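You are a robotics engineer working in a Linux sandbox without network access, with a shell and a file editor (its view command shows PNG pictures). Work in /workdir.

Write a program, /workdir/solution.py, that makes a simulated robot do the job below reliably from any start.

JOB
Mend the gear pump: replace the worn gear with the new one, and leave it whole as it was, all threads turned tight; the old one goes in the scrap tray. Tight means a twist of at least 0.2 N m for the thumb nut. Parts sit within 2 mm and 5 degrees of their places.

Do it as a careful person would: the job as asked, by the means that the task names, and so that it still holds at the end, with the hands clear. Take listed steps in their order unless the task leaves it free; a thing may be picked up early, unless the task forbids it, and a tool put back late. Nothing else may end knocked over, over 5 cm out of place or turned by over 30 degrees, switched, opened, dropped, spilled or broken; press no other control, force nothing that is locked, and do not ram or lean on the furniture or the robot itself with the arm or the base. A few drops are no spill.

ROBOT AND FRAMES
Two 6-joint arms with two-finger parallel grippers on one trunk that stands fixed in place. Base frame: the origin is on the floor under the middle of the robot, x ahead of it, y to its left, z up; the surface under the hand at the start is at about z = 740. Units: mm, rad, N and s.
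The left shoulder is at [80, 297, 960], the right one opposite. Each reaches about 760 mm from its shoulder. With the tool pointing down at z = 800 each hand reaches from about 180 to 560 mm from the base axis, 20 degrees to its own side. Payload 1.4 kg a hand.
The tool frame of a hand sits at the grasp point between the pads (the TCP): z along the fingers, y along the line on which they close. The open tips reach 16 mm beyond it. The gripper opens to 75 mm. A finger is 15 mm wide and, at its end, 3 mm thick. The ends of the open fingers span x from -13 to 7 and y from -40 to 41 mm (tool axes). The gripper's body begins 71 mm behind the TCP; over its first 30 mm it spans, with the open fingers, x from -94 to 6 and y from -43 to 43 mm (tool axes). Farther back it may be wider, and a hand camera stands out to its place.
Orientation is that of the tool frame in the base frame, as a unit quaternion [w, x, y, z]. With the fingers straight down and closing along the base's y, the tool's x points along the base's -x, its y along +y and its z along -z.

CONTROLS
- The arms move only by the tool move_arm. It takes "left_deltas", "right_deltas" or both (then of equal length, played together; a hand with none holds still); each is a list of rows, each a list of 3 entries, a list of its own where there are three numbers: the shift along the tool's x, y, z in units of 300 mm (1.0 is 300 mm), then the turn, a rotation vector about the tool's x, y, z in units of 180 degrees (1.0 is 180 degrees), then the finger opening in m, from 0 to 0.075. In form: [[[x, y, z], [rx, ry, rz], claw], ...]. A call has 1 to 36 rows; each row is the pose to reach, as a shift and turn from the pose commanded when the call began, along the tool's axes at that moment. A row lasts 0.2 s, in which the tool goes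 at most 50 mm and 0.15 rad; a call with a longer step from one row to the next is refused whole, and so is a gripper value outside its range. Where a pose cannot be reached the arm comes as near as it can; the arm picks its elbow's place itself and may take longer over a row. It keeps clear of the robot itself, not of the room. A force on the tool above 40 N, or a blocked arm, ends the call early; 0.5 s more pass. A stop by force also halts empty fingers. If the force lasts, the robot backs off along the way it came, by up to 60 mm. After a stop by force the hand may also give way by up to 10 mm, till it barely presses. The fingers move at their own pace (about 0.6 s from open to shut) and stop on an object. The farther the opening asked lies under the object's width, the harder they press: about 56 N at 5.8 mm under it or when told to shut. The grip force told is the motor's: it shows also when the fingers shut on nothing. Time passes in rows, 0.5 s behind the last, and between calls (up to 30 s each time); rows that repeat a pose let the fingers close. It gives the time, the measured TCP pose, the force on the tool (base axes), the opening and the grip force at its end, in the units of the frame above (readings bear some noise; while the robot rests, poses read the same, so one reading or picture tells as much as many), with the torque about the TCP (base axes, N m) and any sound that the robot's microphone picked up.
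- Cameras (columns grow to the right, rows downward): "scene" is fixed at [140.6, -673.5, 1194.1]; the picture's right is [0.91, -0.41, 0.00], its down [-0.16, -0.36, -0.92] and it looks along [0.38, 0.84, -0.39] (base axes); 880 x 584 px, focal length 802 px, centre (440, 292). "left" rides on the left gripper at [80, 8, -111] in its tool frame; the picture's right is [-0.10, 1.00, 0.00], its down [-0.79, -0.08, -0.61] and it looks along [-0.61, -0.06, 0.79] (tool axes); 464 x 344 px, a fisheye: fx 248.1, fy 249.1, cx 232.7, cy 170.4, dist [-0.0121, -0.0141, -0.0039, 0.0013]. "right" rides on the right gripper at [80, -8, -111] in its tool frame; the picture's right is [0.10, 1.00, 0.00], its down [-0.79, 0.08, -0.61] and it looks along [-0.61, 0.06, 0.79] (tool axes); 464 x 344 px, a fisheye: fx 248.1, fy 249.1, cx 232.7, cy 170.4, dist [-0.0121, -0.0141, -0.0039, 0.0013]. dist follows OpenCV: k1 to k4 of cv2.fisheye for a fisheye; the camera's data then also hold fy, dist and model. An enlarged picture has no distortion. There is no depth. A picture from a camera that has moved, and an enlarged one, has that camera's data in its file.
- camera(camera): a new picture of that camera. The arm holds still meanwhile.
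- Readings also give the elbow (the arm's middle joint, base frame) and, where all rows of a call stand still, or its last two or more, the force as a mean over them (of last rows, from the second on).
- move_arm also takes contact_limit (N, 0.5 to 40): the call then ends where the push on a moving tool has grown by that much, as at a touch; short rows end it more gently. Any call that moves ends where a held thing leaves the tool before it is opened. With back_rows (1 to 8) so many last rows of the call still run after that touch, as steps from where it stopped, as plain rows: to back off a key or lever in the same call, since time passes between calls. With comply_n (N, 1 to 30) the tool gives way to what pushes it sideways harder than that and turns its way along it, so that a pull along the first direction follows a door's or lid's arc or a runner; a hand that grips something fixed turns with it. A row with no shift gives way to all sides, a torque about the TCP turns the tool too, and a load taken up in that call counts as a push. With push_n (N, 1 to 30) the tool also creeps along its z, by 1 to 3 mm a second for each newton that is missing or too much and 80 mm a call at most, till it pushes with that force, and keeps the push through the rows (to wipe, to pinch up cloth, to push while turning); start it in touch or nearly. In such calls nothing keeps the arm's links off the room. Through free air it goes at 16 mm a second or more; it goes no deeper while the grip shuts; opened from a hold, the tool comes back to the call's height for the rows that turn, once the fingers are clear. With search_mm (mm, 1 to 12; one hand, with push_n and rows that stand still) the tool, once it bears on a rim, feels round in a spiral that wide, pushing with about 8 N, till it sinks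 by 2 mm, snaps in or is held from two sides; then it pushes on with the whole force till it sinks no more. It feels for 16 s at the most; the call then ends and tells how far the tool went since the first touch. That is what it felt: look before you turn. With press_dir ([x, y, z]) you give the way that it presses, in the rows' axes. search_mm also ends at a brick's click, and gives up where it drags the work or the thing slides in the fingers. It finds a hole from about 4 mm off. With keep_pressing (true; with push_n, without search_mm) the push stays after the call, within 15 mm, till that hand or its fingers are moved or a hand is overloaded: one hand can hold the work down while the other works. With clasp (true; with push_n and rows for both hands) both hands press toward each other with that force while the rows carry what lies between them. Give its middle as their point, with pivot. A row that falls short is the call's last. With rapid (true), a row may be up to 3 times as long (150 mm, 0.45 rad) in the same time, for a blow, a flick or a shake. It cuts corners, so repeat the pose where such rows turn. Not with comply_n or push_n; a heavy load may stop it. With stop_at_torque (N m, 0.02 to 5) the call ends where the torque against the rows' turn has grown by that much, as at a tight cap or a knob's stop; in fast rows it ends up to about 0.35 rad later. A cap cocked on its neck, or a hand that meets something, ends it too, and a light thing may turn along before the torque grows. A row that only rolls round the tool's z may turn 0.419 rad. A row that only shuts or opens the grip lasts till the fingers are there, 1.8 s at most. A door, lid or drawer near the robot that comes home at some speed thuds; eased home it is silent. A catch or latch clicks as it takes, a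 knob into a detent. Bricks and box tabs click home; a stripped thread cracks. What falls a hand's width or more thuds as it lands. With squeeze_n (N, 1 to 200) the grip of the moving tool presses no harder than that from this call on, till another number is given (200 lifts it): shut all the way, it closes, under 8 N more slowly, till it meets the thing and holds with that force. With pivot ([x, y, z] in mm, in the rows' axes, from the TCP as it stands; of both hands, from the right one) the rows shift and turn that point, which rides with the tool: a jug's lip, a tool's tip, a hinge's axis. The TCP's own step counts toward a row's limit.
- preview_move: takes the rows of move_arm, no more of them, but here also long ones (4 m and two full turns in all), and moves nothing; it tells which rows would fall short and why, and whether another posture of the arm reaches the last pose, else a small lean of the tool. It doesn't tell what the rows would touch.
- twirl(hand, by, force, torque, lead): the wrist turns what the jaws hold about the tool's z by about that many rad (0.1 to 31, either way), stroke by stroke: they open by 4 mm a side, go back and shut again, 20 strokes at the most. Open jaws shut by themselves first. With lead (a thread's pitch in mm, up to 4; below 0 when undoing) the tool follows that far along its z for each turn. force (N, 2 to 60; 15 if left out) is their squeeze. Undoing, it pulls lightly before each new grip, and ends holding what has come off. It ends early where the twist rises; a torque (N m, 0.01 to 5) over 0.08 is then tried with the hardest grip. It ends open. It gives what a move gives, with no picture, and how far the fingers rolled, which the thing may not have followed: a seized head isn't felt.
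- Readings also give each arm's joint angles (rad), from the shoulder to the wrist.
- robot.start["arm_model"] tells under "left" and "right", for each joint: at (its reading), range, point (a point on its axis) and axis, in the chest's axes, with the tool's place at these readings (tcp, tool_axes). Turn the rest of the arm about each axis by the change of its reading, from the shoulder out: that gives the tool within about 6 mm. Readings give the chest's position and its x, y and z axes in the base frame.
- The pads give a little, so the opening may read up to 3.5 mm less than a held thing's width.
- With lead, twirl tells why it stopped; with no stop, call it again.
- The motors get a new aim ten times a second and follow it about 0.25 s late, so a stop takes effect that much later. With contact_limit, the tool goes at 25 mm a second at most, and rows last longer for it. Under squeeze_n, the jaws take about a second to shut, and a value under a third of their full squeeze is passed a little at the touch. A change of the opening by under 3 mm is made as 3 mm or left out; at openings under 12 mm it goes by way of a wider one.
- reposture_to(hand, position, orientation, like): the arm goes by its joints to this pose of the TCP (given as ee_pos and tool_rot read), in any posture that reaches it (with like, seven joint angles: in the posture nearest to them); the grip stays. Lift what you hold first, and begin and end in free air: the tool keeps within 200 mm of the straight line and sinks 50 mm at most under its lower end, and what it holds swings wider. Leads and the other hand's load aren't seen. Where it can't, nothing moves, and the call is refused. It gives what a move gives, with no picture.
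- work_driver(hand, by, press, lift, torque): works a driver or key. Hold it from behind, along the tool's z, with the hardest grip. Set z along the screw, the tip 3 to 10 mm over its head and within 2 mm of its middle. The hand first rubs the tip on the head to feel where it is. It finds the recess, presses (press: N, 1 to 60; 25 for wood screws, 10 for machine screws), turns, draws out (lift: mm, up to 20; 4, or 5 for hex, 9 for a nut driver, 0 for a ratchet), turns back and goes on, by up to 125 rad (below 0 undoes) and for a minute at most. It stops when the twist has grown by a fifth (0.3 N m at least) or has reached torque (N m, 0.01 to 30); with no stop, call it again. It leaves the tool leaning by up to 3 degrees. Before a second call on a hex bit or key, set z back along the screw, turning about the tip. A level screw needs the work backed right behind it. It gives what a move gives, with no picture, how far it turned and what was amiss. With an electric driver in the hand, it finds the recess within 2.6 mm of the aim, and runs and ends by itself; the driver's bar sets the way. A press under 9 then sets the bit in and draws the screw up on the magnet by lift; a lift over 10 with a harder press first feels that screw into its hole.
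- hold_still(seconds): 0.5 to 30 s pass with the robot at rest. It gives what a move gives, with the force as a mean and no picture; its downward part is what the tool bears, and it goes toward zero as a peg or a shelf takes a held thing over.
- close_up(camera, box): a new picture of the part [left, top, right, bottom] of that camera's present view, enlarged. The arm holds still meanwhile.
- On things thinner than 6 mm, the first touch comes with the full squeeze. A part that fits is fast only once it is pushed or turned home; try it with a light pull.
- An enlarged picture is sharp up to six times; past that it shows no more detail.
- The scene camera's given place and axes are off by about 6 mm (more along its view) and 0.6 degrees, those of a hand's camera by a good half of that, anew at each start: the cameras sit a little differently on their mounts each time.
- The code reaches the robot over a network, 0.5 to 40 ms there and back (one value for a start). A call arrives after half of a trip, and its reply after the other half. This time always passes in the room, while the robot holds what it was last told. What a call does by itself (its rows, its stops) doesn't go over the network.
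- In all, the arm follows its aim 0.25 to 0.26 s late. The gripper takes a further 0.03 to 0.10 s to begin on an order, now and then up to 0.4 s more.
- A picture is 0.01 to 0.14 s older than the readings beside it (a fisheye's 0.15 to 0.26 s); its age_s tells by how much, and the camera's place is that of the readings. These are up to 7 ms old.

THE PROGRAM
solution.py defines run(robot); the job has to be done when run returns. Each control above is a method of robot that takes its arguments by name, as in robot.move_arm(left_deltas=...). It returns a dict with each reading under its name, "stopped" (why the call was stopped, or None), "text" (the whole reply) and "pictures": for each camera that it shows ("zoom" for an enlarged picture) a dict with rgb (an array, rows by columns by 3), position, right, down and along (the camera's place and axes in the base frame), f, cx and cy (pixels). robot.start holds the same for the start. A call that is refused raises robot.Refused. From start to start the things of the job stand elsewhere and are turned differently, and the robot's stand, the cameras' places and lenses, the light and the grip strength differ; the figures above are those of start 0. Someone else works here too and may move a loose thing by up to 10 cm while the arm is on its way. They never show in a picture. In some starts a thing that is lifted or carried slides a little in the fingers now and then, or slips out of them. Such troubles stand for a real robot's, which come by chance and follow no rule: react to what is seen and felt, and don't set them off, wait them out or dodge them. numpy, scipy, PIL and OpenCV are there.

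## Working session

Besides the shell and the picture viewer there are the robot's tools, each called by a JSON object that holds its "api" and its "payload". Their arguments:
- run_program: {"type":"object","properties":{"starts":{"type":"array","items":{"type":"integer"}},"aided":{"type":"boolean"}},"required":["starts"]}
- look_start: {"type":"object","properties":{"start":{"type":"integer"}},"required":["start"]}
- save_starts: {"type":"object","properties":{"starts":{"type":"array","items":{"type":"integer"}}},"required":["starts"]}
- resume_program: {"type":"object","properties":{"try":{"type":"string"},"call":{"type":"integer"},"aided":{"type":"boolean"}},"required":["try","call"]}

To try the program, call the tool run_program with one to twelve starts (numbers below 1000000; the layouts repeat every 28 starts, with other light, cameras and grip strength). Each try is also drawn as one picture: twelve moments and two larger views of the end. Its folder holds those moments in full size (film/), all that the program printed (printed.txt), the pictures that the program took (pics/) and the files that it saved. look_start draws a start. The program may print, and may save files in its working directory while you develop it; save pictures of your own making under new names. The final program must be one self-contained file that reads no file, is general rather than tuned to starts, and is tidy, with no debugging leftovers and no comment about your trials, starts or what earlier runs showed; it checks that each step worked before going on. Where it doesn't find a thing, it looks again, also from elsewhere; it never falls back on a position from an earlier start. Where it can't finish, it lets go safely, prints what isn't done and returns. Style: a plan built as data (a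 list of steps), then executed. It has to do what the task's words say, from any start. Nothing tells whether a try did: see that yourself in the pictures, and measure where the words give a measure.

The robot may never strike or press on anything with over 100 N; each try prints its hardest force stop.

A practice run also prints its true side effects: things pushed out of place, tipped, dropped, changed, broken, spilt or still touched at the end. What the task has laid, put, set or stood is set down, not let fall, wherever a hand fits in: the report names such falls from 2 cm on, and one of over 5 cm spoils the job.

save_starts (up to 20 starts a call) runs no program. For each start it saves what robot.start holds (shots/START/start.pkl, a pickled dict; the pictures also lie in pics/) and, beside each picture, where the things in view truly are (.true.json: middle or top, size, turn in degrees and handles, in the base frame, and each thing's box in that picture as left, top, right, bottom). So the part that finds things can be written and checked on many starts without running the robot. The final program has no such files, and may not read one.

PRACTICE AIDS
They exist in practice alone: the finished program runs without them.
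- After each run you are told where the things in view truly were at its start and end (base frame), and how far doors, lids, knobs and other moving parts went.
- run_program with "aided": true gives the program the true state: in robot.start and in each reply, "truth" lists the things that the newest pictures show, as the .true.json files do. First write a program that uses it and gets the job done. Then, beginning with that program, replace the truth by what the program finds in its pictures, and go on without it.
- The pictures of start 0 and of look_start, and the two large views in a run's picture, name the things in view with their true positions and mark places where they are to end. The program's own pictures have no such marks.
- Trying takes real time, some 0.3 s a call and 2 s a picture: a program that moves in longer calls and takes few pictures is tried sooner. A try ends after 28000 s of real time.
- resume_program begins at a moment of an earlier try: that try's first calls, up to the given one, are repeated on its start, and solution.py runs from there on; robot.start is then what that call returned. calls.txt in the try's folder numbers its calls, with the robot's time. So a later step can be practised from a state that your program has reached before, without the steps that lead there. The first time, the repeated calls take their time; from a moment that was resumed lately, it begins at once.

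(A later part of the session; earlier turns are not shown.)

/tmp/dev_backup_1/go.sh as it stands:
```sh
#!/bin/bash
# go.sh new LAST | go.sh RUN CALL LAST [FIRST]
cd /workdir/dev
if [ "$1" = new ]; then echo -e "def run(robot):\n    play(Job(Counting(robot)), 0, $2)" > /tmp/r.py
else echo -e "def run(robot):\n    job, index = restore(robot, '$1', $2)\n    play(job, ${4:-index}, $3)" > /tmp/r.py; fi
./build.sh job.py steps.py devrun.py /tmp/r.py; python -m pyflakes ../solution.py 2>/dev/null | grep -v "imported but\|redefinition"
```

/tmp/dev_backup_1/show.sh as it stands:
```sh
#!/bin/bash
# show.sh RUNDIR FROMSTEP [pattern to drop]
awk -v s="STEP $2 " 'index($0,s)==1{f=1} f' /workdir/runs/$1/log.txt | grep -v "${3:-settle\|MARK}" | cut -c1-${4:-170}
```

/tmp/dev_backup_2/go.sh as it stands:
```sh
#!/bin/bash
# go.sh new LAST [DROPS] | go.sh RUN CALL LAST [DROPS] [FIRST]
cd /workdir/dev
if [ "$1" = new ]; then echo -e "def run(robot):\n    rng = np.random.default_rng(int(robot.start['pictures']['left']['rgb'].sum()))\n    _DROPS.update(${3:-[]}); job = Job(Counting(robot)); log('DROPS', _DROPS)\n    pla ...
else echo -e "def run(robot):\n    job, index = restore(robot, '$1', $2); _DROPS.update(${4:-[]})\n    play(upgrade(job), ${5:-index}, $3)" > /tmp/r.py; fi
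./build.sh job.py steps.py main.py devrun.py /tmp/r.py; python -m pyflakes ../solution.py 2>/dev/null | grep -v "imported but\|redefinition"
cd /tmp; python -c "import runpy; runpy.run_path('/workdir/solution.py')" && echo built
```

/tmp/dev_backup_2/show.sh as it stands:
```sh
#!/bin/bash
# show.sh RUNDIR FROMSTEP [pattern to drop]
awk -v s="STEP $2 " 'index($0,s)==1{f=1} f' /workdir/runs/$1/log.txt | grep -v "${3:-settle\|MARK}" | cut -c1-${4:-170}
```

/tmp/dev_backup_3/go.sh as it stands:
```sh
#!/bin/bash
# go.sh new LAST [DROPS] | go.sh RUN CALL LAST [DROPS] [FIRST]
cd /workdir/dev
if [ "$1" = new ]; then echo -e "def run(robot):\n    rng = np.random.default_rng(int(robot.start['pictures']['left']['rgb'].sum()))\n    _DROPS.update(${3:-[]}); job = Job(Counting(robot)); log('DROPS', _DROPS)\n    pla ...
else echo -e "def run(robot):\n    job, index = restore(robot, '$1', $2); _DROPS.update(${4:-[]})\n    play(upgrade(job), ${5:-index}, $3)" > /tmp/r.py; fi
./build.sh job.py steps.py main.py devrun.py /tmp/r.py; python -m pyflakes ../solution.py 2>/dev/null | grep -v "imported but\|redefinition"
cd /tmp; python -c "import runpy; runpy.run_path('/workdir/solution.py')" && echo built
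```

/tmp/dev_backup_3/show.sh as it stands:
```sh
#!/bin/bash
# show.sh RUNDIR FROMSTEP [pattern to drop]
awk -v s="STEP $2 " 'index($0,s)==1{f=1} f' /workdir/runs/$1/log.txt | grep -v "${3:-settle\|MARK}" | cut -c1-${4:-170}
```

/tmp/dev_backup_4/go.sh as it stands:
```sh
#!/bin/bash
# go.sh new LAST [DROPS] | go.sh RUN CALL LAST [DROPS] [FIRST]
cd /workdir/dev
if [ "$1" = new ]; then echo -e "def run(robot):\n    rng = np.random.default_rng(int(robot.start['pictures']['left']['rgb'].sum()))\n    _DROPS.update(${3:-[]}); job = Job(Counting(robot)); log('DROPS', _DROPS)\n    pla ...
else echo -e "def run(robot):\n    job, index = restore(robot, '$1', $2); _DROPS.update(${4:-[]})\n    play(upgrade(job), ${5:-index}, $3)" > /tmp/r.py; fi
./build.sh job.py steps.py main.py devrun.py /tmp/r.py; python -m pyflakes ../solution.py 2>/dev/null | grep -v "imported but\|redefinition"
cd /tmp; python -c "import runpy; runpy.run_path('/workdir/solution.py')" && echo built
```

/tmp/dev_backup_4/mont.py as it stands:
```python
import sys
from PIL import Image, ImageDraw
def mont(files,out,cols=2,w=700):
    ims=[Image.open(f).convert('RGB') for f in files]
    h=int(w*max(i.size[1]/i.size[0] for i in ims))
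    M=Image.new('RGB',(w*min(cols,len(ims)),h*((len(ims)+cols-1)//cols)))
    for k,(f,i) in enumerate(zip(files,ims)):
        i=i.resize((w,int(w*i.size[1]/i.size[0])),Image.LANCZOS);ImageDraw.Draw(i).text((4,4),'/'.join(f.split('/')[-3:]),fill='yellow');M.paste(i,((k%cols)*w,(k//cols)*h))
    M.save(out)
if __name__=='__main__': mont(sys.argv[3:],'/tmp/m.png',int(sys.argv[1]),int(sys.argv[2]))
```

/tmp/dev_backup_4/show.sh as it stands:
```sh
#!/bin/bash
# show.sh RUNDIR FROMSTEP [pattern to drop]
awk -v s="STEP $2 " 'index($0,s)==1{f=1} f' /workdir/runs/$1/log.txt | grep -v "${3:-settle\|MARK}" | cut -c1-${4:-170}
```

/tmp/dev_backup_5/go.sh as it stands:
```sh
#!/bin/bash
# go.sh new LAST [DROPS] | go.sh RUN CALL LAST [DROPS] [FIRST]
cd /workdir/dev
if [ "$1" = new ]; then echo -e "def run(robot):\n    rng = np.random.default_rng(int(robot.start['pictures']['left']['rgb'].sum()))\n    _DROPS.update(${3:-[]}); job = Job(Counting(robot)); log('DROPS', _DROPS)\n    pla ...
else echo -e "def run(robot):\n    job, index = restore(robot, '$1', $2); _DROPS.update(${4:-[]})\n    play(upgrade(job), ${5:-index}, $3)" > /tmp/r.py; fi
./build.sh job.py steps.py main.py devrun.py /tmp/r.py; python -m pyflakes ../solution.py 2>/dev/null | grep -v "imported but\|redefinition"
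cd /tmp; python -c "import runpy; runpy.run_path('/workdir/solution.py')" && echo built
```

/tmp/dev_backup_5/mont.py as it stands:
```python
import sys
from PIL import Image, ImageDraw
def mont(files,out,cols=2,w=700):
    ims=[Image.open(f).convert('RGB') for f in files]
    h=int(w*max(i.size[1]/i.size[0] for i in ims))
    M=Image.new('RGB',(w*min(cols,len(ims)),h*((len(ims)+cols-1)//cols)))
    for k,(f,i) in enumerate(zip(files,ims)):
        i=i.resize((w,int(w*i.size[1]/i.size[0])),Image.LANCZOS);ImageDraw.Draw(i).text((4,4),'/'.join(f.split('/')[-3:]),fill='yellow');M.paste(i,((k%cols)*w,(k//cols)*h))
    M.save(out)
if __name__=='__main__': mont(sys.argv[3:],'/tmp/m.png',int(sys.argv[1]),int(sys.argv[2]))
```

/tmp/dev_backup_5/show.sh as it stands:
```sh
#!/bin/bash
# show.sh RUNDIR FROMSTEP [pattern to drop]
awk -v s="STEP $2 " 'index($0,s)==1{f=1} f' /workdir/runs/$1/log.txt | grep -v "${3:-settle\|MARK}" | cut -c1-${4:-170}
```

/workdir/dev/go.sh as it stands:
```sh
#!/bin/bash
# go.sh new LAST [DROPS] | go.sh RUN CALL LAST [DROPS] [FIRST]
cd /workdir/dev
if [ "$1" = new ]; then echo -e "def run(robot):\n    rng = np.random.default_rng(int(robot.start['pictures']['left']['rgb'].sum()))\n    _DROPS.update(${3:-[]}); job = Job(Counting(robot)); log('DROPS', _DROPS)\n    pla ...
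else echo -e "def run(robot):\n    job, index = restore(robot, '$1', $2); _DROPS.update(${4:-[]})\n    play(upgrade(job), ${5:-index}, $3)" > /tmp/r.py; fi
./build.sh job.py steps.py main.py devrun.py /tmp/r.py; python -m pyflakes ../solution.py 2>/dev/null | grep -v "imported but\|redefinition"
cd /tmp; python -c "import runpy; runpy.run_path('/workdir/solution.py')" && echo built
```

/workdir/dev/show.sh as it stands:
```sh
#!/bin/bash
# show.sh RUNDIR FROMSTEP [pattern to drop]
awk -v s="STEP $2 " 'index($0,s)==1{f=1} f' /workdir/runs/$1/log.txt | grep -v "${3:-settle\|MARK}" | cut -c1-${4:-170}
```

View /workdir/runs/044_start141/film.png

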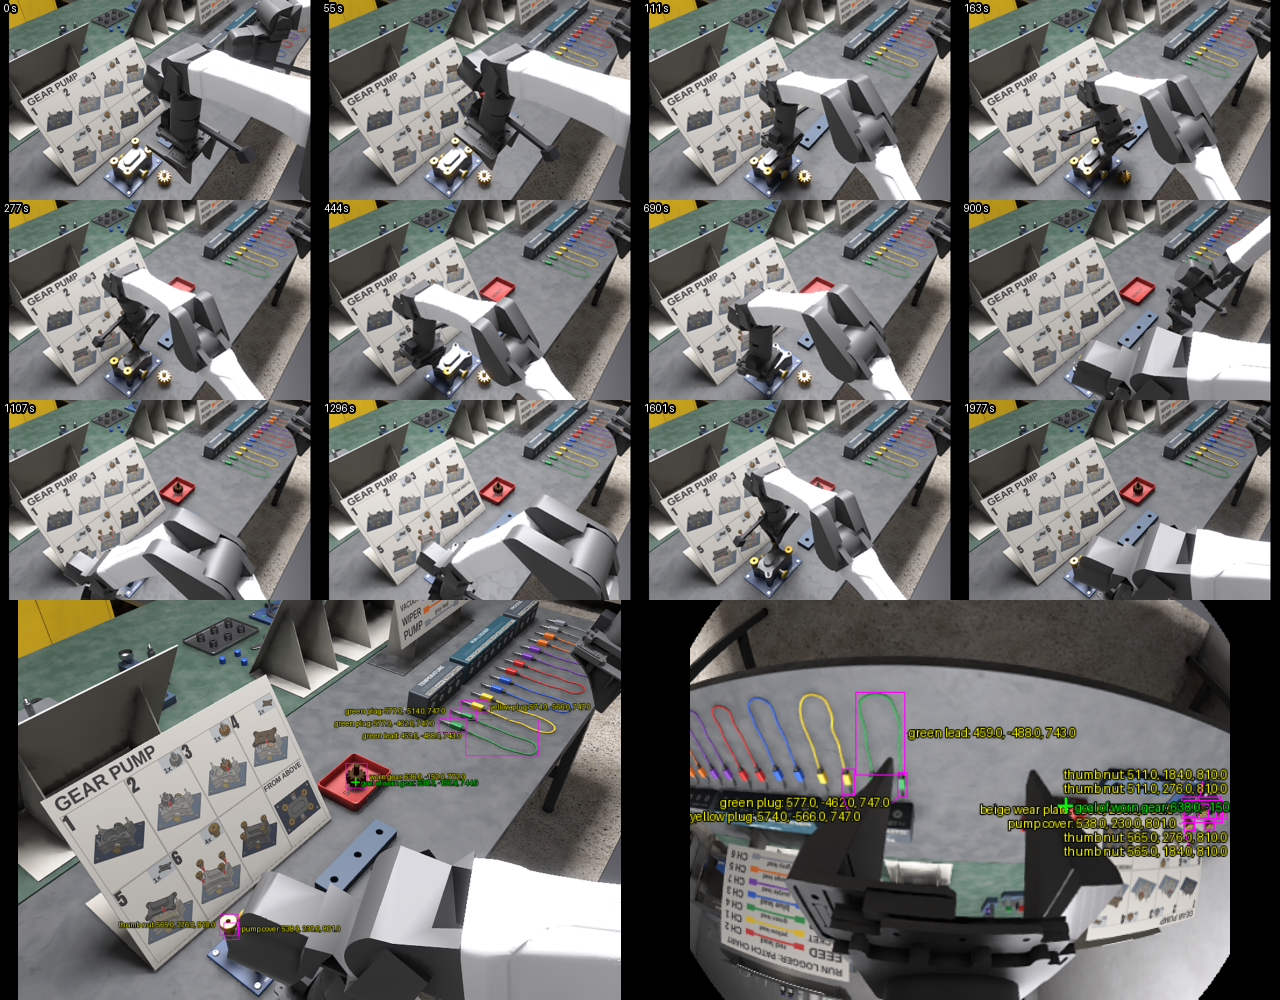

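```bash
cd /workdir/dev; ./go.sh new 25 "{s: int(rng.integers(1, 30 if s >= 12 else 9)) for s in (3,4,5,6,7,8,9,11,12,13,14,15,16,17,18,19) if rng.random() < 0.2}"
```

```text
built
```

{"api": "run_program", "payload": {"starts": [142,143,144,145,146,147,148,149,150,151]}}

```text
start 142: the program ran to its end; ended at 2417 s after 1281 calls; force stops 0; side effects: none; picture: runs/045_start142/film.png
truly, at the start (base frame, mm): new gear middle [591.0, 17.0, 768.0], turned 73.0 degrees; beige wear plate middle [538.0, 180.0, 786.0], turned -90.0 degrees; pump cover middle [538.0, 180.0, 801.0], turned -90.0 degrees; thumb nut middle [511.0, 226.0, 810.0], turned -90.0 degrees; thumb nut middle [565.0, 226.0, 810.0], turned -90.0 degrees; thumb nut middle [511.0, 134.0, 810.0], turned -90.0 degrees; thumb nut middle [565.0, 134.0, 810.0], turned -90.0 degrees; scrap top [638.0, -200.0, 744.0], turned -90.0 degrees; gear holder middle [518.0, -40.0, 749.0], turned -90.0 degrees
truly, at the end (base frame, mm): beige wear plate middle [538.0, 180.0, 786.0], turned -91.0 degrees; pump cover middle [538.0, 180.0, 801.0], turned -90.0 degrees; thumb nut middle [511.0, 226.0, 810.0], turned -108.0 degrees; thumb nut middle [565.0, 226.0, 810.0], turned 53.0 degrees; thumb nut middle [511.0, 134.0, 810.0], turned -84.0 degrees; thumb nut middle [565.0, 134.0, 810.0], turned -86.0 degrees; worn gear middle [637.0, -203.0, 772.0], turned -120.0 degrees; scrap top [638.0, -200.0, 744.0], turned -90.0 degrees; green lead middle [458.0, -538.0, 743.0]; green plug middle [577.0, -512.0, 747.0], turned -90.0 degrees; green plug middle [577.0, -564.0, 747.0], turned -90.0 degrees; yellow plug middle [574.0, -616.0, 747.0], turned -90.0 degrees
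While trying to stand the new gear up within reach: the new gear slipped out of the fingers.
While trying to put the cover back: the cover slipped out of the fingers.
While trying to put the cover back: the cover lies where it can't be gripped.
While trying to screw on thumb nut 2: the thumb nut was not seen where it had been.
While trying to screw on thumb nut 2: the thumb nut slipped out of the fingers.

start 143: the program ran to its end; ended at 1331 s after 797 calls; force stops 0; side effects: gp nut2 on the floor; picture: runs/045_start143/film.png
truly, at the start (base frame, mm): new gear middle [341.0, 135.0, 768.0], turned -134.0 degrees; beige wear plate middle [488.0, 230.0, 786.0], turned -90.0 degrees; pump cover middle [488.0, 230.0, 801.0], turned -90.0 degrees; thumb nut middle [461.0, 276.0, 810.0], turned -90.0 degrees; thumb nut middle [515.0, 276.0, 810.0], turned -90.0 degrees; thumb nut middle [461.0, 184.0, 810.0], turned -90.0 degrees; thumb nut middle [515.0, 184.0, 810.0], turned -90.0 degrees; scrap top [570.0, 57.0, 744.0], turned 98.0 degrees; gear holder middle [468.0, 10.0, 749.0], turned -90.0 degrees; scrap tray middle [570.0, 57.0, 754.0], turned 98.0 degrees
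truly, at the end (base frame, mm): steel gear middle [488.0, 248.0, 778.0], turned -90.0 degrees; new gear middle [488.0, 212.0, 778.0], turned -135.0 degrees; beige wear plate middle [488.0, 230.0, 786.0], turned -90.0 degrees; pump cover middle [488.0, 229.0, 801.0], turned -89.0 degrees; thumb nut middle [404.0, 446.0, 751.0], turned -90.0 degrees; thumb nut middle [424.0, 377.0, 752.0], turned -146.0 degrees; thumb nut middle [314.0, 244.0, 12.0], turned -77.0 degrees; thumb nut middle [535.0, 411.0, 751.0], turned 173.0 degrees; worn gear middle [571.0, 57.0, 772.0], turned -137.0 degrees; scrap top [570.0, 57.0, 744.0], turned 98.0 degrees; scrap tray middle [570.0, 57.0, 754.0], turned 98.0 degrees; gear holder middle [468.0, 10.0, 749.0], turned -90.0 degrees; green lead middle [409.0, -488.0, 743.0]; leaflet middle [758.0, 80.0, 873.0], turned -88.0 degrees; green plug middle [527.0, -462.0, 747.0], turned -90.0 degrees; green plug middle [527.0, -514.0, 747.0], turned -90.0 degrees
While trying to take off thumb nut 1: the thumb nut slipped out of the fingers.
While trying to take off thumb nut 2: the thumb nut slipped out of the fingers.
While trying to take off thumb nut 4: the thumb nut slipped out of the fingers.
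While trying to put the wear plate back: the wear plate slipped out of the fingers.
While trying to screw on thumb nut 1: neither arm can bring the thumb nut to its place.
While trying to screw on thumb nut 1: neither arm can bring the thumb nut to its place.
While trying to screw on thumb nut 1: neither arm can bring the thumb nut to its place.
While trying to screw on thumb nut 1: neither arm can bring the thumb nut to its place.
While trying to screw on thumb nut 1: neither arm can bring the thumb nut to its place.
While trying to screw on thumb nut 1: neither arm can bring the thumb nut to its place.
FAILED at 16

start 144: the program ran to its end; ended at 905 s after 532 calls; force stops 1, the hardest at 40 N; side effects: gp body is still touched; gp nut2 is still touched; gp cover is still touched; picture: runs/045_start144/film.png
truly, at the start (base frame, mm): new gear middle [446.0, -186.0, 768.0], turned -23.0 degrees; beige wear plate middle [538.0, 130.0, 786.0], turned -90.0 degrees; pump cover middle [538.0, 130.0, 801.0], turned -90.0 degrees; thumb nut middle [511.0, 176.0, 810.0], turned -90.0 degrees; thumb nut middle [565.0, 176.0, 810.0], turned -90.0 degrees; thumb nut middle [511.0, 84.0, 810.0], turned -90.0 degrees; thumb nut middle [565.0, 84.0, 810.0], turned -90.0 degrees; scrap top [638.0, -250.0, 744.0], turned -90.0 degrees; gear holder middle [518.0, -90.0, 749.0], turned -90.0 degrees
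truly, at the end (base frame, mm): new gear middle [447.0, 400.0, 768.0], turned 36.0 degrees; beige wear plate middle [538.0, 130.0, 786.0], turned -90.0 degrees; pump cover middle [538.0, 130.0, 801.0], turned -90.0 degrees; thumb nut middle [411.0, 229.0, 752.0], turned -143.0 degrees; thumb nut middle [459.0, 278.0, 752.0], turned -141.0 degrees; thumb nut middle [496.0, 103.0, 758.0], turned -6.0 degrees; thumb nut middle [565.0, 84.0, 810.0], turned -90.0 degrees; scrap top [638.0, -250.0, 744.0], turned -90.0 degrees; gear holder middle [518.0, -90.0, 749.0], turned -90.0 degrees; leaflet middle [734.0, 156.0, 873.0], turned -95.0 degrees; green lead middle [458.0, -588.0, 743.0]; scrap tray middle [638.0, -250.0, 754.0], turned -90.0 degrees; green plug middle [577.0, -562.0, 747.0], turned -90.0 degrees; green plug middle [577.0, -614.0, 747.0], turned -90.0 degrees
While trying to take off thumb nut 3: the thumb nut slipped out of the fingers.
While trying to take off thumb nut 3: the left arm stopped in row 1 (left hand): the force on the tool passed its limit at 40 N (the readings are from after the stop); the commanded pose is now the measured one.
While trying to take off thumb nut 3: the fingers missed the thumb nut.
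While trying to take off thumb nut 3: the fingers missed the thumb nut.
While trying to take off thumb nut 3: the fingers missed the thumb nut.
While trying to take off thumb nut 3: the fingers missed the thumb nut.
FAILED at 6

start 145: the program ran to its end; ended at 2434 s after 1429 calls; force stops 0; side effects: none; picture: runs/045_start145/film.png
truly, at the start (base frame, mm): new gear middle [453.0, -130.0, 768.0], turned 123.0 degrees; beige wear plate middle [538.0, 130.0, 786.0], turned -90.0 degrees; pump cover middle [538.0, 130.0, 801.0], turned -90.0 degrees; thumb nut middle [511.0, 176.0, 810.0], turned -90.0 degrees; thumb nut middle [565.0, 176.0, 810.0], turned -90.0 degrees; thumb nut middle [511.0, 84.0, 810.0], turned -90.0 degrees; thumb nut middle [565.0, 84.0, 810.0], turned -90.0 degrees; scrap top [617.0, -112.0, 744.0], turned -101.0 degrees; gear holder middle [518.0, -90.0, 749.0], turned -90.0 degrees; scrap tray middle [617.0, -112.0, 754.0], turned -101.0 degrees
truly, at the end (base frame, mm): new gear middle [538.0, 112.0, 778.0], turned 166.0 degrees; beige wear plate middle [538.0, 130.0, 786.0], turned -91.0 degrees; pump cover middle [538.0, 130.0, 801.0], turned -91.0 degrees; thumb nut middle [511.0, 176.0, 810.0], turned -122.0 degrees; thumb nut middle [565.0, 176.0, 810.0], turned -6.0 degrees; thumb nut middle [511.0, 84.0, 810.0], turned 3.0 degrees; thumb nut middle [565.0, 84.0, 810.0], turned -58.0 degrees; worn gear middle [615.0, -113.0, 772.0], turned -150.0 degrees; scrap top [617.0, -112.0, 744.0], turned -101.0 degrees; green lead middle [458.0, -588.0, 743.0]; green plug middle [577.0, -562.0, 747.0], turned -90.0 degrees; green plug middle [577.0, -614.0, 747.0], turned -90.0 degrees; gear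 holder middle [518.0, -90.0, 749.0], turned -90.0 degrees
While trying to put the worn gear in the scrap tray: the worn gear slipped out of the fingers.

start 146: the program ran to its end; ended at 2303 s after 1254 calls; force stops 0; side effects: none; picture: runs/045_start146/film.png
truly, at the start (base frame, mm): new gear middle [555.0, 65.0, 768.0], turned 100.0 degrees; beige wear plate middle [438.0, 180.0, 786.0], turned -90.0 degrees; pump cover middle [438.0, 180.0, 801.0], turned -90.0 degrees; thumb nut middle [411.0, 226.0, 810.0], turned -90.0 degrees; thumb nut middle [465.0, 226.0, 810.0], turned -90.0 degrees; thumb nut middle [411.0, 134.0, 810.0], turned -90.0 degrees; thumb nut middle [465.0, 134.0, 810.0], turned -90.0 degrees; scrap top [538.0, -200.0, 744.0], turned -90.0 degrees; gear holder middle [418.0, -40.0, 749.0], turned -90.0 degrees; scrap tray middle [538.0, -200.0, 754.0], turned -90.0 degrees
truly, at the end (base frame, mm): steel gear middle [438.0, 198.0, 778.0], turned -90.0 degrees; new gear middle [438.0, 162.0, 778.0], turned 135.0 degrees; beige wear plate middle [438.0, 180.0, 786.0], turned -90.0 degrees; pump cover middle [438.0, 180.0, 801.0], turned -90.0 degrees; thumb nut middle [411.0, 226.0, 810.0], turned -30.0 degrees; thumb nut middle [465.0, 226.0, 810.0], turned -76.0 degrees; thumb nut middle [411.0, 134.0, 810.0], turned -85.0 degrees; thumb nut middle [465.0, 134.0, 810.0], turned 25.0 degrees; worn gear middle [535.0, -203.0, 772.0], turned 154.0 degrees; scrap top [538.0, -200.0, 744.0], turned -90.0 degrees; green lead middle [358.0, -538.0, 743.0]; green plug middle [477.0, -512.0, 747.0], turned -90.0 degrees; green plug middle [477.0, -564.0, 747.0], turned -90.0 degrees; yellow plug middle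 [474.0, -616.0, 747.0], turned -90.0 degrees; scrap tray middle [538.0, -200.0, 754.0], turned -90.0 degrees; gear holder middle [418.0, -40.0, 749.0], turned -90.0 degrees
While trying to take off thumb nut 4: the thumb nut slipped out of the fingers.
While trying to take out the worn gear: the worn gear slipped out of the fingers.
While trying to put the wear plate back: the wear plate was not seen where it had been.
While trying to screw on thumb nut 2: the thumb nut slipped out of the fingers.

start 147: the program ran to its end; ended at 2652 s after 1429 calls; force stops 0; side effects: none; picture: runs/045_start147/film.png
truly, at the start (base frame, mm): new gear middle [288.0, 190.0, 759.0], turned 2.0 degrees; beige wear plate middle [438.0, 280.0, 786.0], turned -90.0 degrees; pump cover middle [438.0, 280.0, 801.0], turned -90.0 degrees; thumb nut middle [411.0, 326.0, 810.0], turned -90.0 degrees; thumb nut middle [465.0, 326.0, 810.0], turned -90.0 degrees; thumb nut middle [411.0, 234.0, 810.0], turned -90.0 degrees; thumb nut middle [465.0, 234.0, 810.0], turned -90.0 degrees; scrap top [538.0, -100.0, 744.0], turned -90.0 degrees; gear holder middle [368.0, 74.0, 749.0], turned -89.0 degrees; scrap tray middle [538.0, -100.0, 754.0], turned -90.0 degrees; leaflet middle [650.0, 286.0, 873.0], turned -82.0 degrees
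truly, at the end (base frame, mm): beige wear plate middle [438.0, 280.0, 786.0], turned -90.0 degrees; pump cover middle [438.0, 280.0, 801.0], turned 90.0 degrees; thumb nut middle [411.0, 326.0, 810.0], turned -82.0 degrees; thumb nut middle [465.0, 326.0, 810.0], turned -80.0 degrees; thumb nut middle [411.0, 234.0, 810.0], turned -110.0 degrees; thumb nut middle [465.0, 234.0, 810.0], turned -133.0 degrees; worn gear middle [537.0, -102.0, 772.0], turned -150.0 degrees; scrap top [538.0, -100.0, 744.0], turned -90.0 degrees; green lead middle [359.0, -438.0, 743.0]; green plug middle [477.0, -412.0, 747.0], turned -90.0 degrees; green plug middle [477.0, -464.0, 747.0], turned -90.0 degrees; yellow plug middle [474.0, -516.0, 747.0], turned -90.0 degrees; gear holder middle [368.0, 74.0, 749.0], turned -89.0 degrees; leaflet middle [650.0, 286.0, 873.0], turned -82.0 degrees; scrap tray middle [538.0, -100.0, 754.0], turned -90.0 degrees
While trying to stand the new gear up within reach: the new gear was not seen where it had been.
While trying to take off thumb nut 1: the thumb nut slipped out of the fingers.
While trying to take off thumb nut 2: the thumb nut slipped out of the fingers.
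While trying to take off the cover: the cover slipped out of the fingers.
While trying to take off the cover: the fingers missed the cover.
While trying to screw on thumb nut 4: the thumb nut slipped out of the fingers.

start 148: the program ran to its end; ended at 2464 s after 1334 calls; force stops 0; side effects: none; picture: runs/045_start148/film.png
truly, at the start (base frame, mm): new gear middle [268.0, 235.0, 768.0], turned -164.0 degrees; beige wear plate middle [388.0, 180.0, 786.0], turned -90.0 degrees; pump cover middle [388.0, 180.0, 801.0], turned -90.0 degrees; thumb nut middle [361.0, 226.0, 810.0], turned -90.0 degrees; thumb nut middle [415.0, 226.0, 810.0], turned -90.0 degrees; thumb nut middle [361.0, 134.0, 810.0], turned -90.0 degrees; thumb nut middle [415.0, 134.0, 810.0], turned -90.0 degrees; scrap top [488.0, -200.0, 744.0], turned -90.0 degrees; gear holder middle [368.0, -40.0, 749.0], turned -90.0 degrees; leaflet middle [608.0, 106.0, 873.0], turned -92.0 degrees; scrap tray middle [488.0, -200.0, 754.0], turned -90.0 degrees
truly, at the end (base frame, mm): steel gear middle [388.0, 198.0, 778.0], turned -90.0 degrees; new gear middle [388.0, 162.0, 778.0], turned -164.0 degrees; beige wear plate middle [388.0, 180.0, 786.0], turned -90.0 degrees; pump cover middle [388.0, 179.0, 801.0], turned -90.0 degrees; thumb nut middle [361.0, 226.0, 810.0], turned 120.0 degrees; thumb nut middle [415.0, 226.0, 810.0], turned -116.0 degrees; thumb nut middle [361.0, 134.0, 810.0], turned 91.0 degrees; thumb nut middle [415.0, 134.0, 810.0], turned -80.0 degrees; worn gear middle [488.0, -201.0, 772.0], turned -164.0 degrees; scrap top [488.0, -200.0, 744.0], turned -90.0 degrees; green lead middle [308.0, -538.0, 743.0]; green plug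 middle [427.0, -512.0, 747.0], turned -90.0 degrees; green plug middle [427.0, -564.0, 747.0], turned -90.0 degrees; yellow plug middle [424.0, -616.0, 747.0], turned -90.0 degrees; scrap tray middle [488.0, -200.0, 754.0], turned -90.0 degrees; gear holder middle [368.0, -40.0, 749.0], turned -90.0 degrees
While trying to take off thumb nut 1: the thumb nut slipped out of the fingers.
While trying to take off thumb nut 3: the thumb nut slipped out of the fingers.
While trying to take off thumb nut 3: the thumb nut slipped out of the fingers.
While trying to take off the cover: the cover slipped out of the fingers.
While trying to put the worn gear in the scrap tray: the worn gear slipped out of the fingers.
While trying to put the cover back: the cover slipped out of the fingers.

start 149: the program ran to its end; ended at 2283 s after 1236 calls; force stops 0; side effects: none; picture: runs/045_start149/film.png
truly, at the start (base frame, mm): new gear middle [384.0, -228.0, 768.0], turned 108.0 degrees; beige wear plate middle [488.0, 80.0, 786.0], turned -90.0 degrees; pump cover middle [488.0, 80.0, 801.0], turned -90.0 degrees; thumb nut middle [461.0, 126.0, 810.0], turned -90.0 degrees; thumb nut middle [515.0, 126.0, 810.0], turned -90.0 degrees; thumb nut middle [461.0, 34.0, 810.0], turned -90.0 degrees; thumb nut middle [515.0, 34.0, 810.0], turned -90.0 degrees; scrap top [575.0, -135.0, 744.0], turned 91.0 degrees; gear holder middle [468.0, -140.0, 749.0], turned -90.0 degrees; scrap tray middle [575.0, -135.0, 754.0], turned 91.0 degrees
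truly, at the end (base frame, mm): beige wear plate middle [488.0, 80.0, 786.0], turned -90.0 degrees; pump cover middle [488.0, 80.0, 801.0], turned -90.0 degrees; thumb nut middle [461.0, 126.0, 810.0], turned 24.0 degrees; thumb nut middle [515.0, 126.0, 810.0], turned 40.0 degrees; thumb nut middle [461.0, 34.0, 810.0], turned 29.0 degrees; thumb nut middle [515.0, 34.0, 810.0], turned -106.0 degrees; worn gear middle [574.0, -137.0, 772.0], turned -121.0 degrees; scrap top [575.0, -135.0, 744.0], turned 91.0 degrees; green lead middle [408.0, -638.0, 743.0]; gear holder middle [468.0, -140.0, 749.0], turned -90.0 degrees; green plug middle [527.0, -612.0, 747.0], turned -90.0 degrees; green plug middle [527.0, -664.0, 747.0], turned -90.0 degrees
While trying to take off thumb nut 1: the thumb nut slipped out of the fingers.
While trying to take off thumb nut 4: the thumb nut slipped out of the fingers.
While trying to take off the wear plate: the wear plate slipped out of the fingers.
While trying to screw on thumb nut 1: the thumb nut slipped out of the fingers.

start 150: the program ran to its end; ended at 2312 s after 1251 calls; force stops 0; side effects: none; picture: runs/045_start150/film.png
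truly, at the start (base frame, mm): new gear middle [525.0, -28.0, 759.0], turned 147.0 degrees; beige wear plate middle [538.0, 180.0, 786.0], turned -90.0 degrees; pump cover middle [538.0, 180.0, 801.0], turned -90.0 degrees; thumb nut middle [511.0, 226.0, 810.0], turned -90.0 degrees; thumb nut middle [565.0, 226.0, 810.0], turned -90.0 degrees; thumb nut middle [511.0, 134.0, 810.0], turned -90.0 degrees; thumb nut middle [565.0, 134.0, 810.0], turned -90.0 degrees; scrap top [638.0, -200.0, 744.0], turned -90.0 degrees; gear holder middle [443.0, -11.0, 749.0], turned -92.0 degrees
truly, at the end (base frame, mm): new gear middle [538.0, 162.0, 778.0], turned 76.0 degrees; beige wear plate middle [538.0, 180.0, 786.0], turned -90.0 degrees; pump cover middle [538.0, 180.0, 801.0], turned -89.0 degrees; thumb nut middle [511.0, 226.0, 810.0], turned -84.0 degrees; thumb nut middle [565.0, 226.0, 810.0], turned -35.0 degrees; thumb nut middle [511.0, 134.0, 810.0], turned -99.0 degrees; thumb nut middle [565.0, 134.0, 810.0], turned -76.0 degrees; worn gear middle [635.0, -202.0, 772.0], turned -123.0 degrees; scrap top [638.0, -200.0, 744.0], turned -90.0 degrees; green lead middle [458.0, -538.0, 743.0]; green plug middle [577.0, -512.0, 747.0], turned -90.0 degrees; green plug middle [577.0, -564.0, 747.0], turned -90.0 degrees; yellow plug middle [574.0, -616.0, 747.0], turned -90.0 degrees
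While trying to stand the new gear up within reach: the new gear slipped out of the fingers.

start 151: the program ran to its end; ended at 2317 s after 1221 calls; force stops 0; side effects: none; picture: runs/045_start151/film.png
truly, at the start (base frame, mm): new gear middle [639.0, 52.0, 768.0], turned 165.0 degrees; beige wear plate middle [538.0, 230.0, 786.0], turned -90.0 degrees; pump cover middle [538.0, 230.0, 801.0], turned -90.0 degrees; thumb nut middle [511.0, 276.0, 810.0], turned -90.0 degrees; thumb nut middle [565.0, 276.0, 810.0], turned -90.0 degrees; thumb nut middle [511.0, 184.0, 810.0], turned -90.0 degrees; thumb nut middle [565.0, 184.0, 810.0], turned -90.0 degrees; scrap top [638.0, -150.0, 744.0], turned -90.0 degrees; gear holder middle [518.0, 10.0, 749.0], turned -90.0 degrees; scrap tray middle [638.0, -150.0, 754.0], turned -90.0 degrees
truly, at the end (base frame, mm): new gear middle [538.0, 212.0, 778.0], turned -165.0 degrees; beige wear plate middle [538.0, 230.0, 786.0], turned -90.0 degrees; pump cover middle [538.0, 230.0, 801.0], turned -90.0 degrees; thumb nut middle [511.0, 276.0, 810.0], turned 0.0 degrees; thumb nut middle [565.0, 276.0, 810.0], turned 44.0 degrees; thumb nut middle [511.0, 184.0, 810.0], turned -118.0 degrees; thumb nut middle [565.0, 184.0, 810.0], turned -56.0 degrees; worn gear middle [636.0, -152.0, 772.0], turned -121.0 degrees; scrap top [638.0, -150.0, 744.0], turned -90.0 degrees; green lead middle [459.0, -488.0, 743.0]; green plug middle [577.0, -462.0, 747.0], turned -90.0 degrees; green plug middle [577.0, -514.0, 747.0], turned -90.0 degrees; yellow plug middle [574.0, -566.0, 747.0], turned -90.0 degrees
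While trying to stand the new gear up within reach: the new gear was not seen where it had been.
While trying to take off the wear plate: the wear plate slipped out of the fingers.
While trying to screw on thumb nut 4: the thumb nut slipped out of the fingers.
```

```bash
cd /workdir; dev/show.sh 045_start144 6 "MARK\|  stroke\|closed on thumb nut w 2[45]" 170 | awk '/SLIP/{f=1} f' | head -70
```

```text
   SLIP thumb nut at [521.81  95.68 833.12] since 607.1 from [526.12  81.   804.23] call 349
TROUBLE the thumb nut slipped out of the fingers
  sight 0.61 945 corr [-0.3 -2.6  0.2 -0.6  0.  -0.4]
  sight 0.61 999 corr [-1.4 -1.5  0.1  0.3 -0.2 -0.6]
  sight 0.57 887 corr [ 2.9  0.8  0.9 -0.5 -0.3  0.5]
  sight 0.63 606 corr [-0.2 -2.3  0.1  0.  -0.1 -0.4]
  fallen thumb nut 0.49 500 at [506.01  97.15 763.06] tilt 2
    colour 0.81 taken False
  relay thumb nut by left to [520. 336. 740.] 0 cost 3.34 [-0. 35.] (19.5, 25, 8, False, 0, 0, 20) goal pitch 36.0
  sight 0.51 763 corr [-5.5  5.4  0.1  0.5  0.3  0.1]
    colour 0.93 taken False
  look thumb nut True 0.81 154/152 at [504.9   95.84 746.83] tilt 1 yaw -6
    settle 0 True [ 0.5 -0.5 -3.7  0.1 -0.2  0.1] trim [-0.3 -1.2  2.1 -0.3 -0.2 -0.1]
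  sight 0.52 690 corr [ 0.2  1.5  0.6  0.   0.3 -0. ]
    colour 0.94 taken False
  look thumb nut True 0.81 154/155 at [504.54  95.73 746.89] tilt 1 yaw -5
    settle 1 True [ 0.4 -0.7 -0.4  0.1 -0.   0.2] trim [-2.1 -0.2 -2.4 -0.1  0.2  0. ]
    settle 5 False [  0.3  -0.5 -14.2  -1.1   0.4   0.1] trim [ -0.3  -0.8 -22.   -1.4   0.6   0. ]
   STOP left stops so far: 1, the hardest at 40 N | stopped in row 1 (left hand): the force on the tool passed its limit at 40 N (the readings are from after the stop); t
TROUBLE the left arm stopped in row 1 (left hand): the force on the tool passed its limit at 40 N (the readings are from after the stop); the commanded pose is now the me
  sight 0.61 943 corr [ 0.3 -3.9 -1.5 -0.2 -0.2 -0.1]
  sight 0.63 998 corr [-1.4 -1.7  0.   0.4 -0.  -0.2]
  sight 0.58 887 corr [ 3.1  1.3  0.5 -0.5 -0.2  0.3]
  sight 0.64 622 corr [-0.2 -2.6  0.5  0.1 -0.1 -0.3]
  fallen thumb nut 0.50 502 at [505.51  94.31 763.38] tilt 1
    colour 0.85 taken False
  relay thumb nut by left to [520. 336. 740.] 0 cost 6.57 [-0. 45.] (19.5, 25, 8, False, 0, 0, 20) goal pitch 46.0
  sight 0.49 748 corr [-1.8  7.1 -0.3  0.5  0.6  0.1]
    colour 0.95 taken False
  look thumb nut True 0.81 157/157 at [504.71  94.93 746.99] tilt 2 yaw -1
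    settle 1 True [ 0.1  0.9  1.1  0.5 -0.  -0.1] trim [-2.5  2.1 -2.6  0.8  0.3  0. ]
  sight 0.53 628 corr [ 0.1 -0.  -0.   0.1  0.  -0.1]
    colour 1.00 taken False
  look thumb nut True 0.82 157/157 at [504.91  94.64 746.66] tilt 2 yaw -0
    settle 0 True [ 1.   1.4  1.2  0.2  0.1 -0. ] trim [-2.5  2.1 -2.6  0.8  0.3  0. ]
    settle 5 False [ -0.1   1.2 -14.7  -1.6   1.1  -0.2] trim [ -0.9   2.1 -21.9  -2.    1.6  -0.3]
  closed on thumb nut w 0.0 F [-1.9 -0.1  2.9] [0.09 0.02 0.03]
TROUBLE the fingers missed the thumb nut
  sight 0.61 952 corr [-0.3 -4.  -1.2 -0.2 -0.1  0. ]
  sight 0.62 998 corr [-1.7 -1.1 -0.1  0.4  0.1 -0.2]
  sight 0.58 885 corr [ 3.5  1.   0.6 -0.5 -0.4  0.4]
  sight 0.63 613 corr [-0.1 -2.8  0.1 -0.1 -0.1 -0.3]
  fallen thumb nut 0.50 494 at [505.76  95.85 763.31] tilt 1
    colour 0.82 taken False
  relay thumb nut by left to [520. 336. 740.] 0 cost 7.45 [ 0. 35.] (19.5, 25, 8, False, 0, 0, 20) goal pitch 36.0
  sight 0.51 748 corr [-0.7  5.3 -1.   0.6  0.4  0.2]
    colour 0.93 taken False
  look thumb nut True 0.82 153/152 at [504.26  95.85 747.02] tilt 1 yaw -4
    settle 0 True [-0.4  0.5 -1.3  0.3  0.2  0.1] trim [-2.5  2.1 -2.6  0.8  0.3  0. ]
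  sight 0.50 676 corr [ 0.   0.4  0.3 -0.1  0.3 -0.1]
    colour 0.95 taken False
  look thumb nut True 0.81 155/152 at [504.14  95.8  746.95] tilt 2 yaw -3
    settle 0 True [ 0.3  1.8  0.6  0.2  0.1 -0.2] trim [-2.5  2.1 -2.6  0.8  0.3  0. ]
    settle 5 False [ -0.3   1.1 -14.9  -0.9   0.7   0. ] trim [ -1.    1.9 -21.9  -0.8   1.   -0.1]
  closed on thumb nut w 0.0 F [-5.3  2.7 11.1] [ 0.03 -0.12  0.09]
TROUBLE the fingers missed the thumb nut
  sight 0.60 953 corr [-0.1 -3.1 -1.3 -0.1 -0.2 -0.1]
  sight 0.62 1000 corr [-1.8 -1.5 -0.2  0.4  0.  -0.1]
  sight 0.58 885 corr [ 3.4  1.1  0.8 -0.5 -0.4  0.4]
  sight 0.64 602 corr [ 0.4 -2.6 -0.1 -0.  -0.1 -0.3]
  fallen thumb nut 0.48 495 at [505.49  94.89 763.24] tilt 0
    colour 0.80 taken False
  relay thumb nut by left to [520. 336. 740.] 0 cost 10.60 [-0. 45.] (19.5, 25, 8, False, 0, 0, 20) goal pitch 45.0
  sight 0.49 745 corr [-1.5  5.8 -0.5  0.7  0.5  0.1]
    colour 0.95 taken False
  look thumb nut True 0.83 157/155 at [504.15  94.63 747.22] tilt 2 yaw 2
    settle 0 True [-1.1  0.5  0.2  0.3 -0.1 -0.2] trim [-2.5  2.1 -2.6  0.8  0.3  0. ]
  sight 0.52 649 corr [ 0.4  0.9 -0.2 -0.   0.2 -0.1]
    colour 0.99 taken False
  look thumb nut True 0.84 158/158 at [504.58  94.59 746.56] tilt 2 yaw 1
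```

```bash
cd /workdir; grep -n "SLIP\|fallen\|look thumb nut True\|^STEP\|relay" runs/045_start143/log.txt | sed -n '5,34p' | cut -c1-160; grep -n "SLIP\|fallen\|look cover\|relay cover\|closed on cover" runs/045_start147/log.txt | cut -c1-170 | sed -n '6,30p'
```

```text
25:STEP 4 take off thumb nut 1 call 41 t 61.7
61:   SLIP thumb nut at [449.26 279.18 838.27] since 219.3 from [464.97 188.4  804.1 ] call 94
67:  fallen thumb nut 0.00 0 at [ 0.  0. 18.] tilt 0
76:  fallen thumb nut 0.00 0 at [ 0.  0. 18.] tilt 0
86:  fallen thumb nut 0.00 0 at [ 0.  0. 18.] tilt 0
94:  fallen thumb nut 0.00 0 at [ 0.  0. 18.] tilt 0
102:  fallen thumb nut 0.00 0 at [ 0.  0. 18.] tilt 0
118:  look thumb nut True 0.77 124/167 at [741.41 301.52 748.11] tilt 77 yaw 114
120:STEP 5 take off thumb nut 2 call 241 t 381.4
157:   SLIP thumb nut at [430.42 383.41 769.47] since 540.7 from [518.12 188.39 804.1 ] call 293
160:  look thumb nut True 0.80 142/142 at [544.47 426.93 750.89] tilt 71 yaw -150
162:STEP 6 take off thumb nut 3 call 299 t 548.3
202:STEP 7 take off thumb nut 4 call 358 t 712.0
238:   SLIP thumb nut at [454.97 363.79 778.46] since 870.0 from [463.19 279.95 804.09] call 411
241:  look thumb nut True 0.75 156/157 at [450.6  371.75 749.88] tilt 72 yaw -122
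246:  fallen thumb nut 0.64 563 at [442.12 351.74 752.35] tilt 74
248:  relay thumb nut by left to [396. 448. 740.] 71 cost 2.17 [61.71 20.  ] (19.5, 25, 8, False, 0, 0, 20) goal pitch 17.0
251:  look thumb nut True 0.82 130/128 at [448.8  364.32 750.08] tilt 72 yaw 19
255:  look thumb nut True 0.84 127/126 at [448.44 364.01 750.47] tilt 72 yaw 19
265:  look thumb nut True 0.79 137/136 at [413.56 453.43 751.39] tilt 72 yaw -25
267:STEP 8 take off the cover call 466 t 932.4
268:  relay cover by left to [368.  28. 740.] 0 cost 1.58 [-89.5  10. ] (18.5, 26, 8.5, False, 0, 0, 20) goal pitch 10.0
283:STEP 9 take off the wear plate call 495 t 967.4
284:  relay wear plate by left to [424. 552. 740.] 0 cost 1.63 [-89.38  10.  ] (5.5, 56, 3.5, False, 0, 0, 20) goal pitch 10.0
299:STEP 10 tell the worn gear from the sound one call 528 t 1007.2
304:STEP 11 take out the worn gear call 531 t 1012.8
305:  relay worn gear by left to [ 368. -112.  740.] 0 cost 0.98 [-15.01  20.  ] (46, 12, 11, False, 0, 0, 20) goal pitch 20.0
320:STEP 12 put the worn gear in the scrap tray call 560 t 1046.7
343:STEP 13 fit the new gear call 605 t 1103.8
381:STEP 14 put the wear plate back call 660 t 1175.4
306:  relay cover by left to [480.  88. 740.] 0 cost 1.81 [-90.36  10.  ] (18.5, 26, 8.5, False, 0, 0, 20) goal pitch 10.0
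312:  closed on cover w 25.8 F [-0.2 -0.4  0. ] [-0.2   0.08 -0.04]
315:   SLIP cover at [435.67 257.48 834.26] since 8.6 from [424.8  274.58 790.  ] call 503
321:  fallen cover 0.45 1544 at [335.16 274.7  768.38] tilt 22
327:  fallen cover 0.61 1595 at [334.68 273.78 768.1 ] tilt 22
329:  relay cover by left to [480.  84. 740.] 0 cost 1.98 [4.93 0.  ] (18.5, 26, 8.5, False, 0, 0, 20) goal pitch 0.0
331:  look cover False 0.12 355/355 at [337.49 273.5  758.84] tilt 37 yaw 90
335:  look cover False 0.14 389/404 at [343.96 286.6  761.83] tilt 27 yaw 102
339:  closed on cover w 0.0 F [-1.   0.7  1.3] [ 0.02 -0.01  0.01]
345:  fallen cover 0.48 455 at [427.68 272.29 773.21] tilt 161
347:  look cover False 0.02 215/246 at [632.31 624.46 761.95] tilt 178 yaw -42
348:  look cover False 0.14 248/249 at [ 240.14 -150.31  761.19] tilt 174 yaw 95
349:  look cover False 0.09 405/405 at [238.22 606.23 739.67] tilt 9 yaw 178
357:  fallen cover 0.14 977 at [529.41 531.1  780.73] tilt 128
358:  look cover False 0.09 407/407 at [236.7  592.89 740.06] tilt 11 yaw 175
359:  look cover False 0.06 208/264 at [416.84 551.16 762.12] tilt 175 yaw 22
360:  look cover False 0.18 298/299 at [246.54 377.5  762.22] tilt 164 yaw 64
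365:  fallen cover 0.22 1398 at [202.82 613.52 775.09] tilt 54
372:  fallen cover 0.26 929 at [193.05 670.1  786.46] tilt 127
374:  look cover False 0.15 242/243 at [676.79 593.95 764.01] tilt 169 yaw -120
375:  look cover False 0.20 232/230 at [669.92 137.04 761.53] tilt 177 yaw -178
376:  look cover False 0.14 408/407 at [ 197.89 -265.51  738.43] tilt 7 yaw 9
385:  fallen cover 0.17 1302 at [631.9  718.66 779.02] tilt 30
386:  look cover False 0.06 258/267 at [337.77 573.86 761.84] tilt 177 yaw 5
387:  look cover False 0.08 336/337 at [209.77 -49.34 738.66] tilt 4 yaw 138
```

```bash
cd /workdir/dev; sed -n '/^class Shape/,/^STUDS/p' geo.py; ls ../runs/045_start144/o | grep -i "thumbnut.jpg" | tail -12 | head -3; ls ../runs/045_start144/o | grep fallen0.jpg | head -2; grep MARK ../runs/045_start144/log.txt | tail -2; python mont.py 2 560 $(ls ../runs/045_start144/o/*fallen[02].jpg | head -2) $(ls ../runs/045_start144/o/*sight.jpg | awk -F/ '$NF>"0367"' | head -2)
```

```text
class Shape:
    """A rigid thing: the edges that a picture shows of it, and the room that it fills."""

    def __init__(self, low, high, centre):
        self.box = np.array([low, high], float)
        self.low = self.box[0] - 1
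        self.grid = np.zeros(np.ceil(np.array(high) - self.low + 2).astype(int)[::-1], np.uint8)
        self.centre = np.array(centre, float)
        self.radius = np.linalg.norm(np.maximum(np.array(high) - self.centre, self.centre - low))
        self.points, self.tangents, self.rods = np.zeros((0, 3)), np.zeros((0, 3)), []
        self.field = None

    def line(self, corners, spacing=2.0):
        corners = np.asarray(corners, float)
        steps = np.diff(corners, axis=0)
        run = np.r_[0, np.cumsum(np.linalg.norm(steps, axis=1))]
        count = max(2, int(run[-1] / spacing))
        at = (np.arange(count) + 0.5) * run[-1] / count
        self.points = np.vstack([self.points, np.stack([np.interp(at, run, c) for c in corners.T], 1)])
        self.tangents = np.vstack([self.tangents, unit(steps[np.searchsorted(run, at) - 1])])

    def ring(self, outline, z, spacing=2.0):
        closed = np.vstack([outline, outline[:1]])
        self.line(np.c_[closed, np.full(len(closed), z)], spacing)

    def fill(self, outline, z0, z1, value=1):
        layer = np.zeros(self.grid.shape[1:], np.uint8)
        cv2.fillPoly(layer, [np.round((outline - self.low[:2]) * 16).astype(np.int32)], 1, shift=4)
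        if value:
            layer = cv2.erode(layer, cv2.getStructuringElement(cv2.MORPH_CROSS, (3, 3)))
        margin = 0.9 if value else -0.9
        heights = self.low[2] + np.arange(len(self.grid))
        for k in np.flatnonzero((heights >= z0 + margin - 1) & (heights <= z1 - margin)):
            self.grid[k][layer > 0] = value

    def rod(self, x, y, radius, z0, z1):
        self.fill(arc(x, y, radius), z0, z1)
        self.rods.append((x, y, radius, z0, z1))

    def edges(self, eye):
        """Points and tangents of the edges, with the outlines of round parts as seen from eye."""
        points, tangents = [self.points], [self.tangents]
        for x, y, radius, z0, z1 in self.rods:
            heights = np.arange(z0 + 1, z1 - 0.5, 1.2)
            away = np.hypot(eye[0] - x, eye[1] - y)
            if away > 2 * radius:
                for side in (-1, 1):
                    angle = np.arctan2(eye[1] - y, eye[0] - x) + side * np.arccos(radius / away)
                    points.append([[x + radius * np.cos(angle), y + radius * np.sin(angle), z] for z in heights])
                    tangents.append(np.tile(UP, (len(heights), 1)))
        return np.vstack(points), np.vstack(tangents)

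    def distance(self, points):
        """About how far the points lie from the shape."""
        if self.field is None:
            self.field = ndimage.distance_transform_edt(self.grid == 0).astype(np.float32) - 1
        cell = np.clip(np.rint(points - self.low), 0, np.array(self.grid.shape[::-1]) - 1).astype(np.int32)
        return np.hypot(self.field[cell[:, 2], cell[:, 1], cell[:, 0]], np.linalg.norm(points - self.low - cell, axis=1))

    def contains(self, points):
        cell = np.rint(points - self.low).astype(np.int32)
        inside = np.all((cell >= 0) & (cell < self.grid.shape[::-1]), axis=-1)
        cell = cell[inside]
        inside[inside] = self.grid[cell[:, 2], cell[:, 1], cell[:, 0]] > 0
        return inside

    def hides(self, points, eye):
        """Which of the points (in this shape's frame) it hides from the eye."""
        way = unit(eye - points)
        nearest = np.sum((self.centre - points) * way, 1)
        chord = self.radius ** 2 - np.sum((points + way * nearest[:, None] - self.centre) ** 2, 1)
        half = np.sqrt(np.maximum(chord, 0))
        near = (chord > 0) & (nearest + half > 1.5)
        hidden = np.zeros(len(points), bool)
        if near.any():
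            first = np.maximum(nearest - half, 1.5)[near]
            depths = first[:, None] + np.arange(0, min(2 * self.radius, 130), 1.5)
            hidden[near] = self.contains(points[near, None] + depths[..., None] * way[near, None]).any(1)
        return hidden


STUDS = [(-27, -46), (27, -46), (27, 46), (-27, 46)]
0372_thumbnut.jpg
0376_thumbnut.jpg
0409_thumbnut.jpg
0368_fallen0.jpg
0405_fallen0.jpg
MARK call 193 t 323.9 next step 5
MARK call 254 t 490.6 next step 6
```

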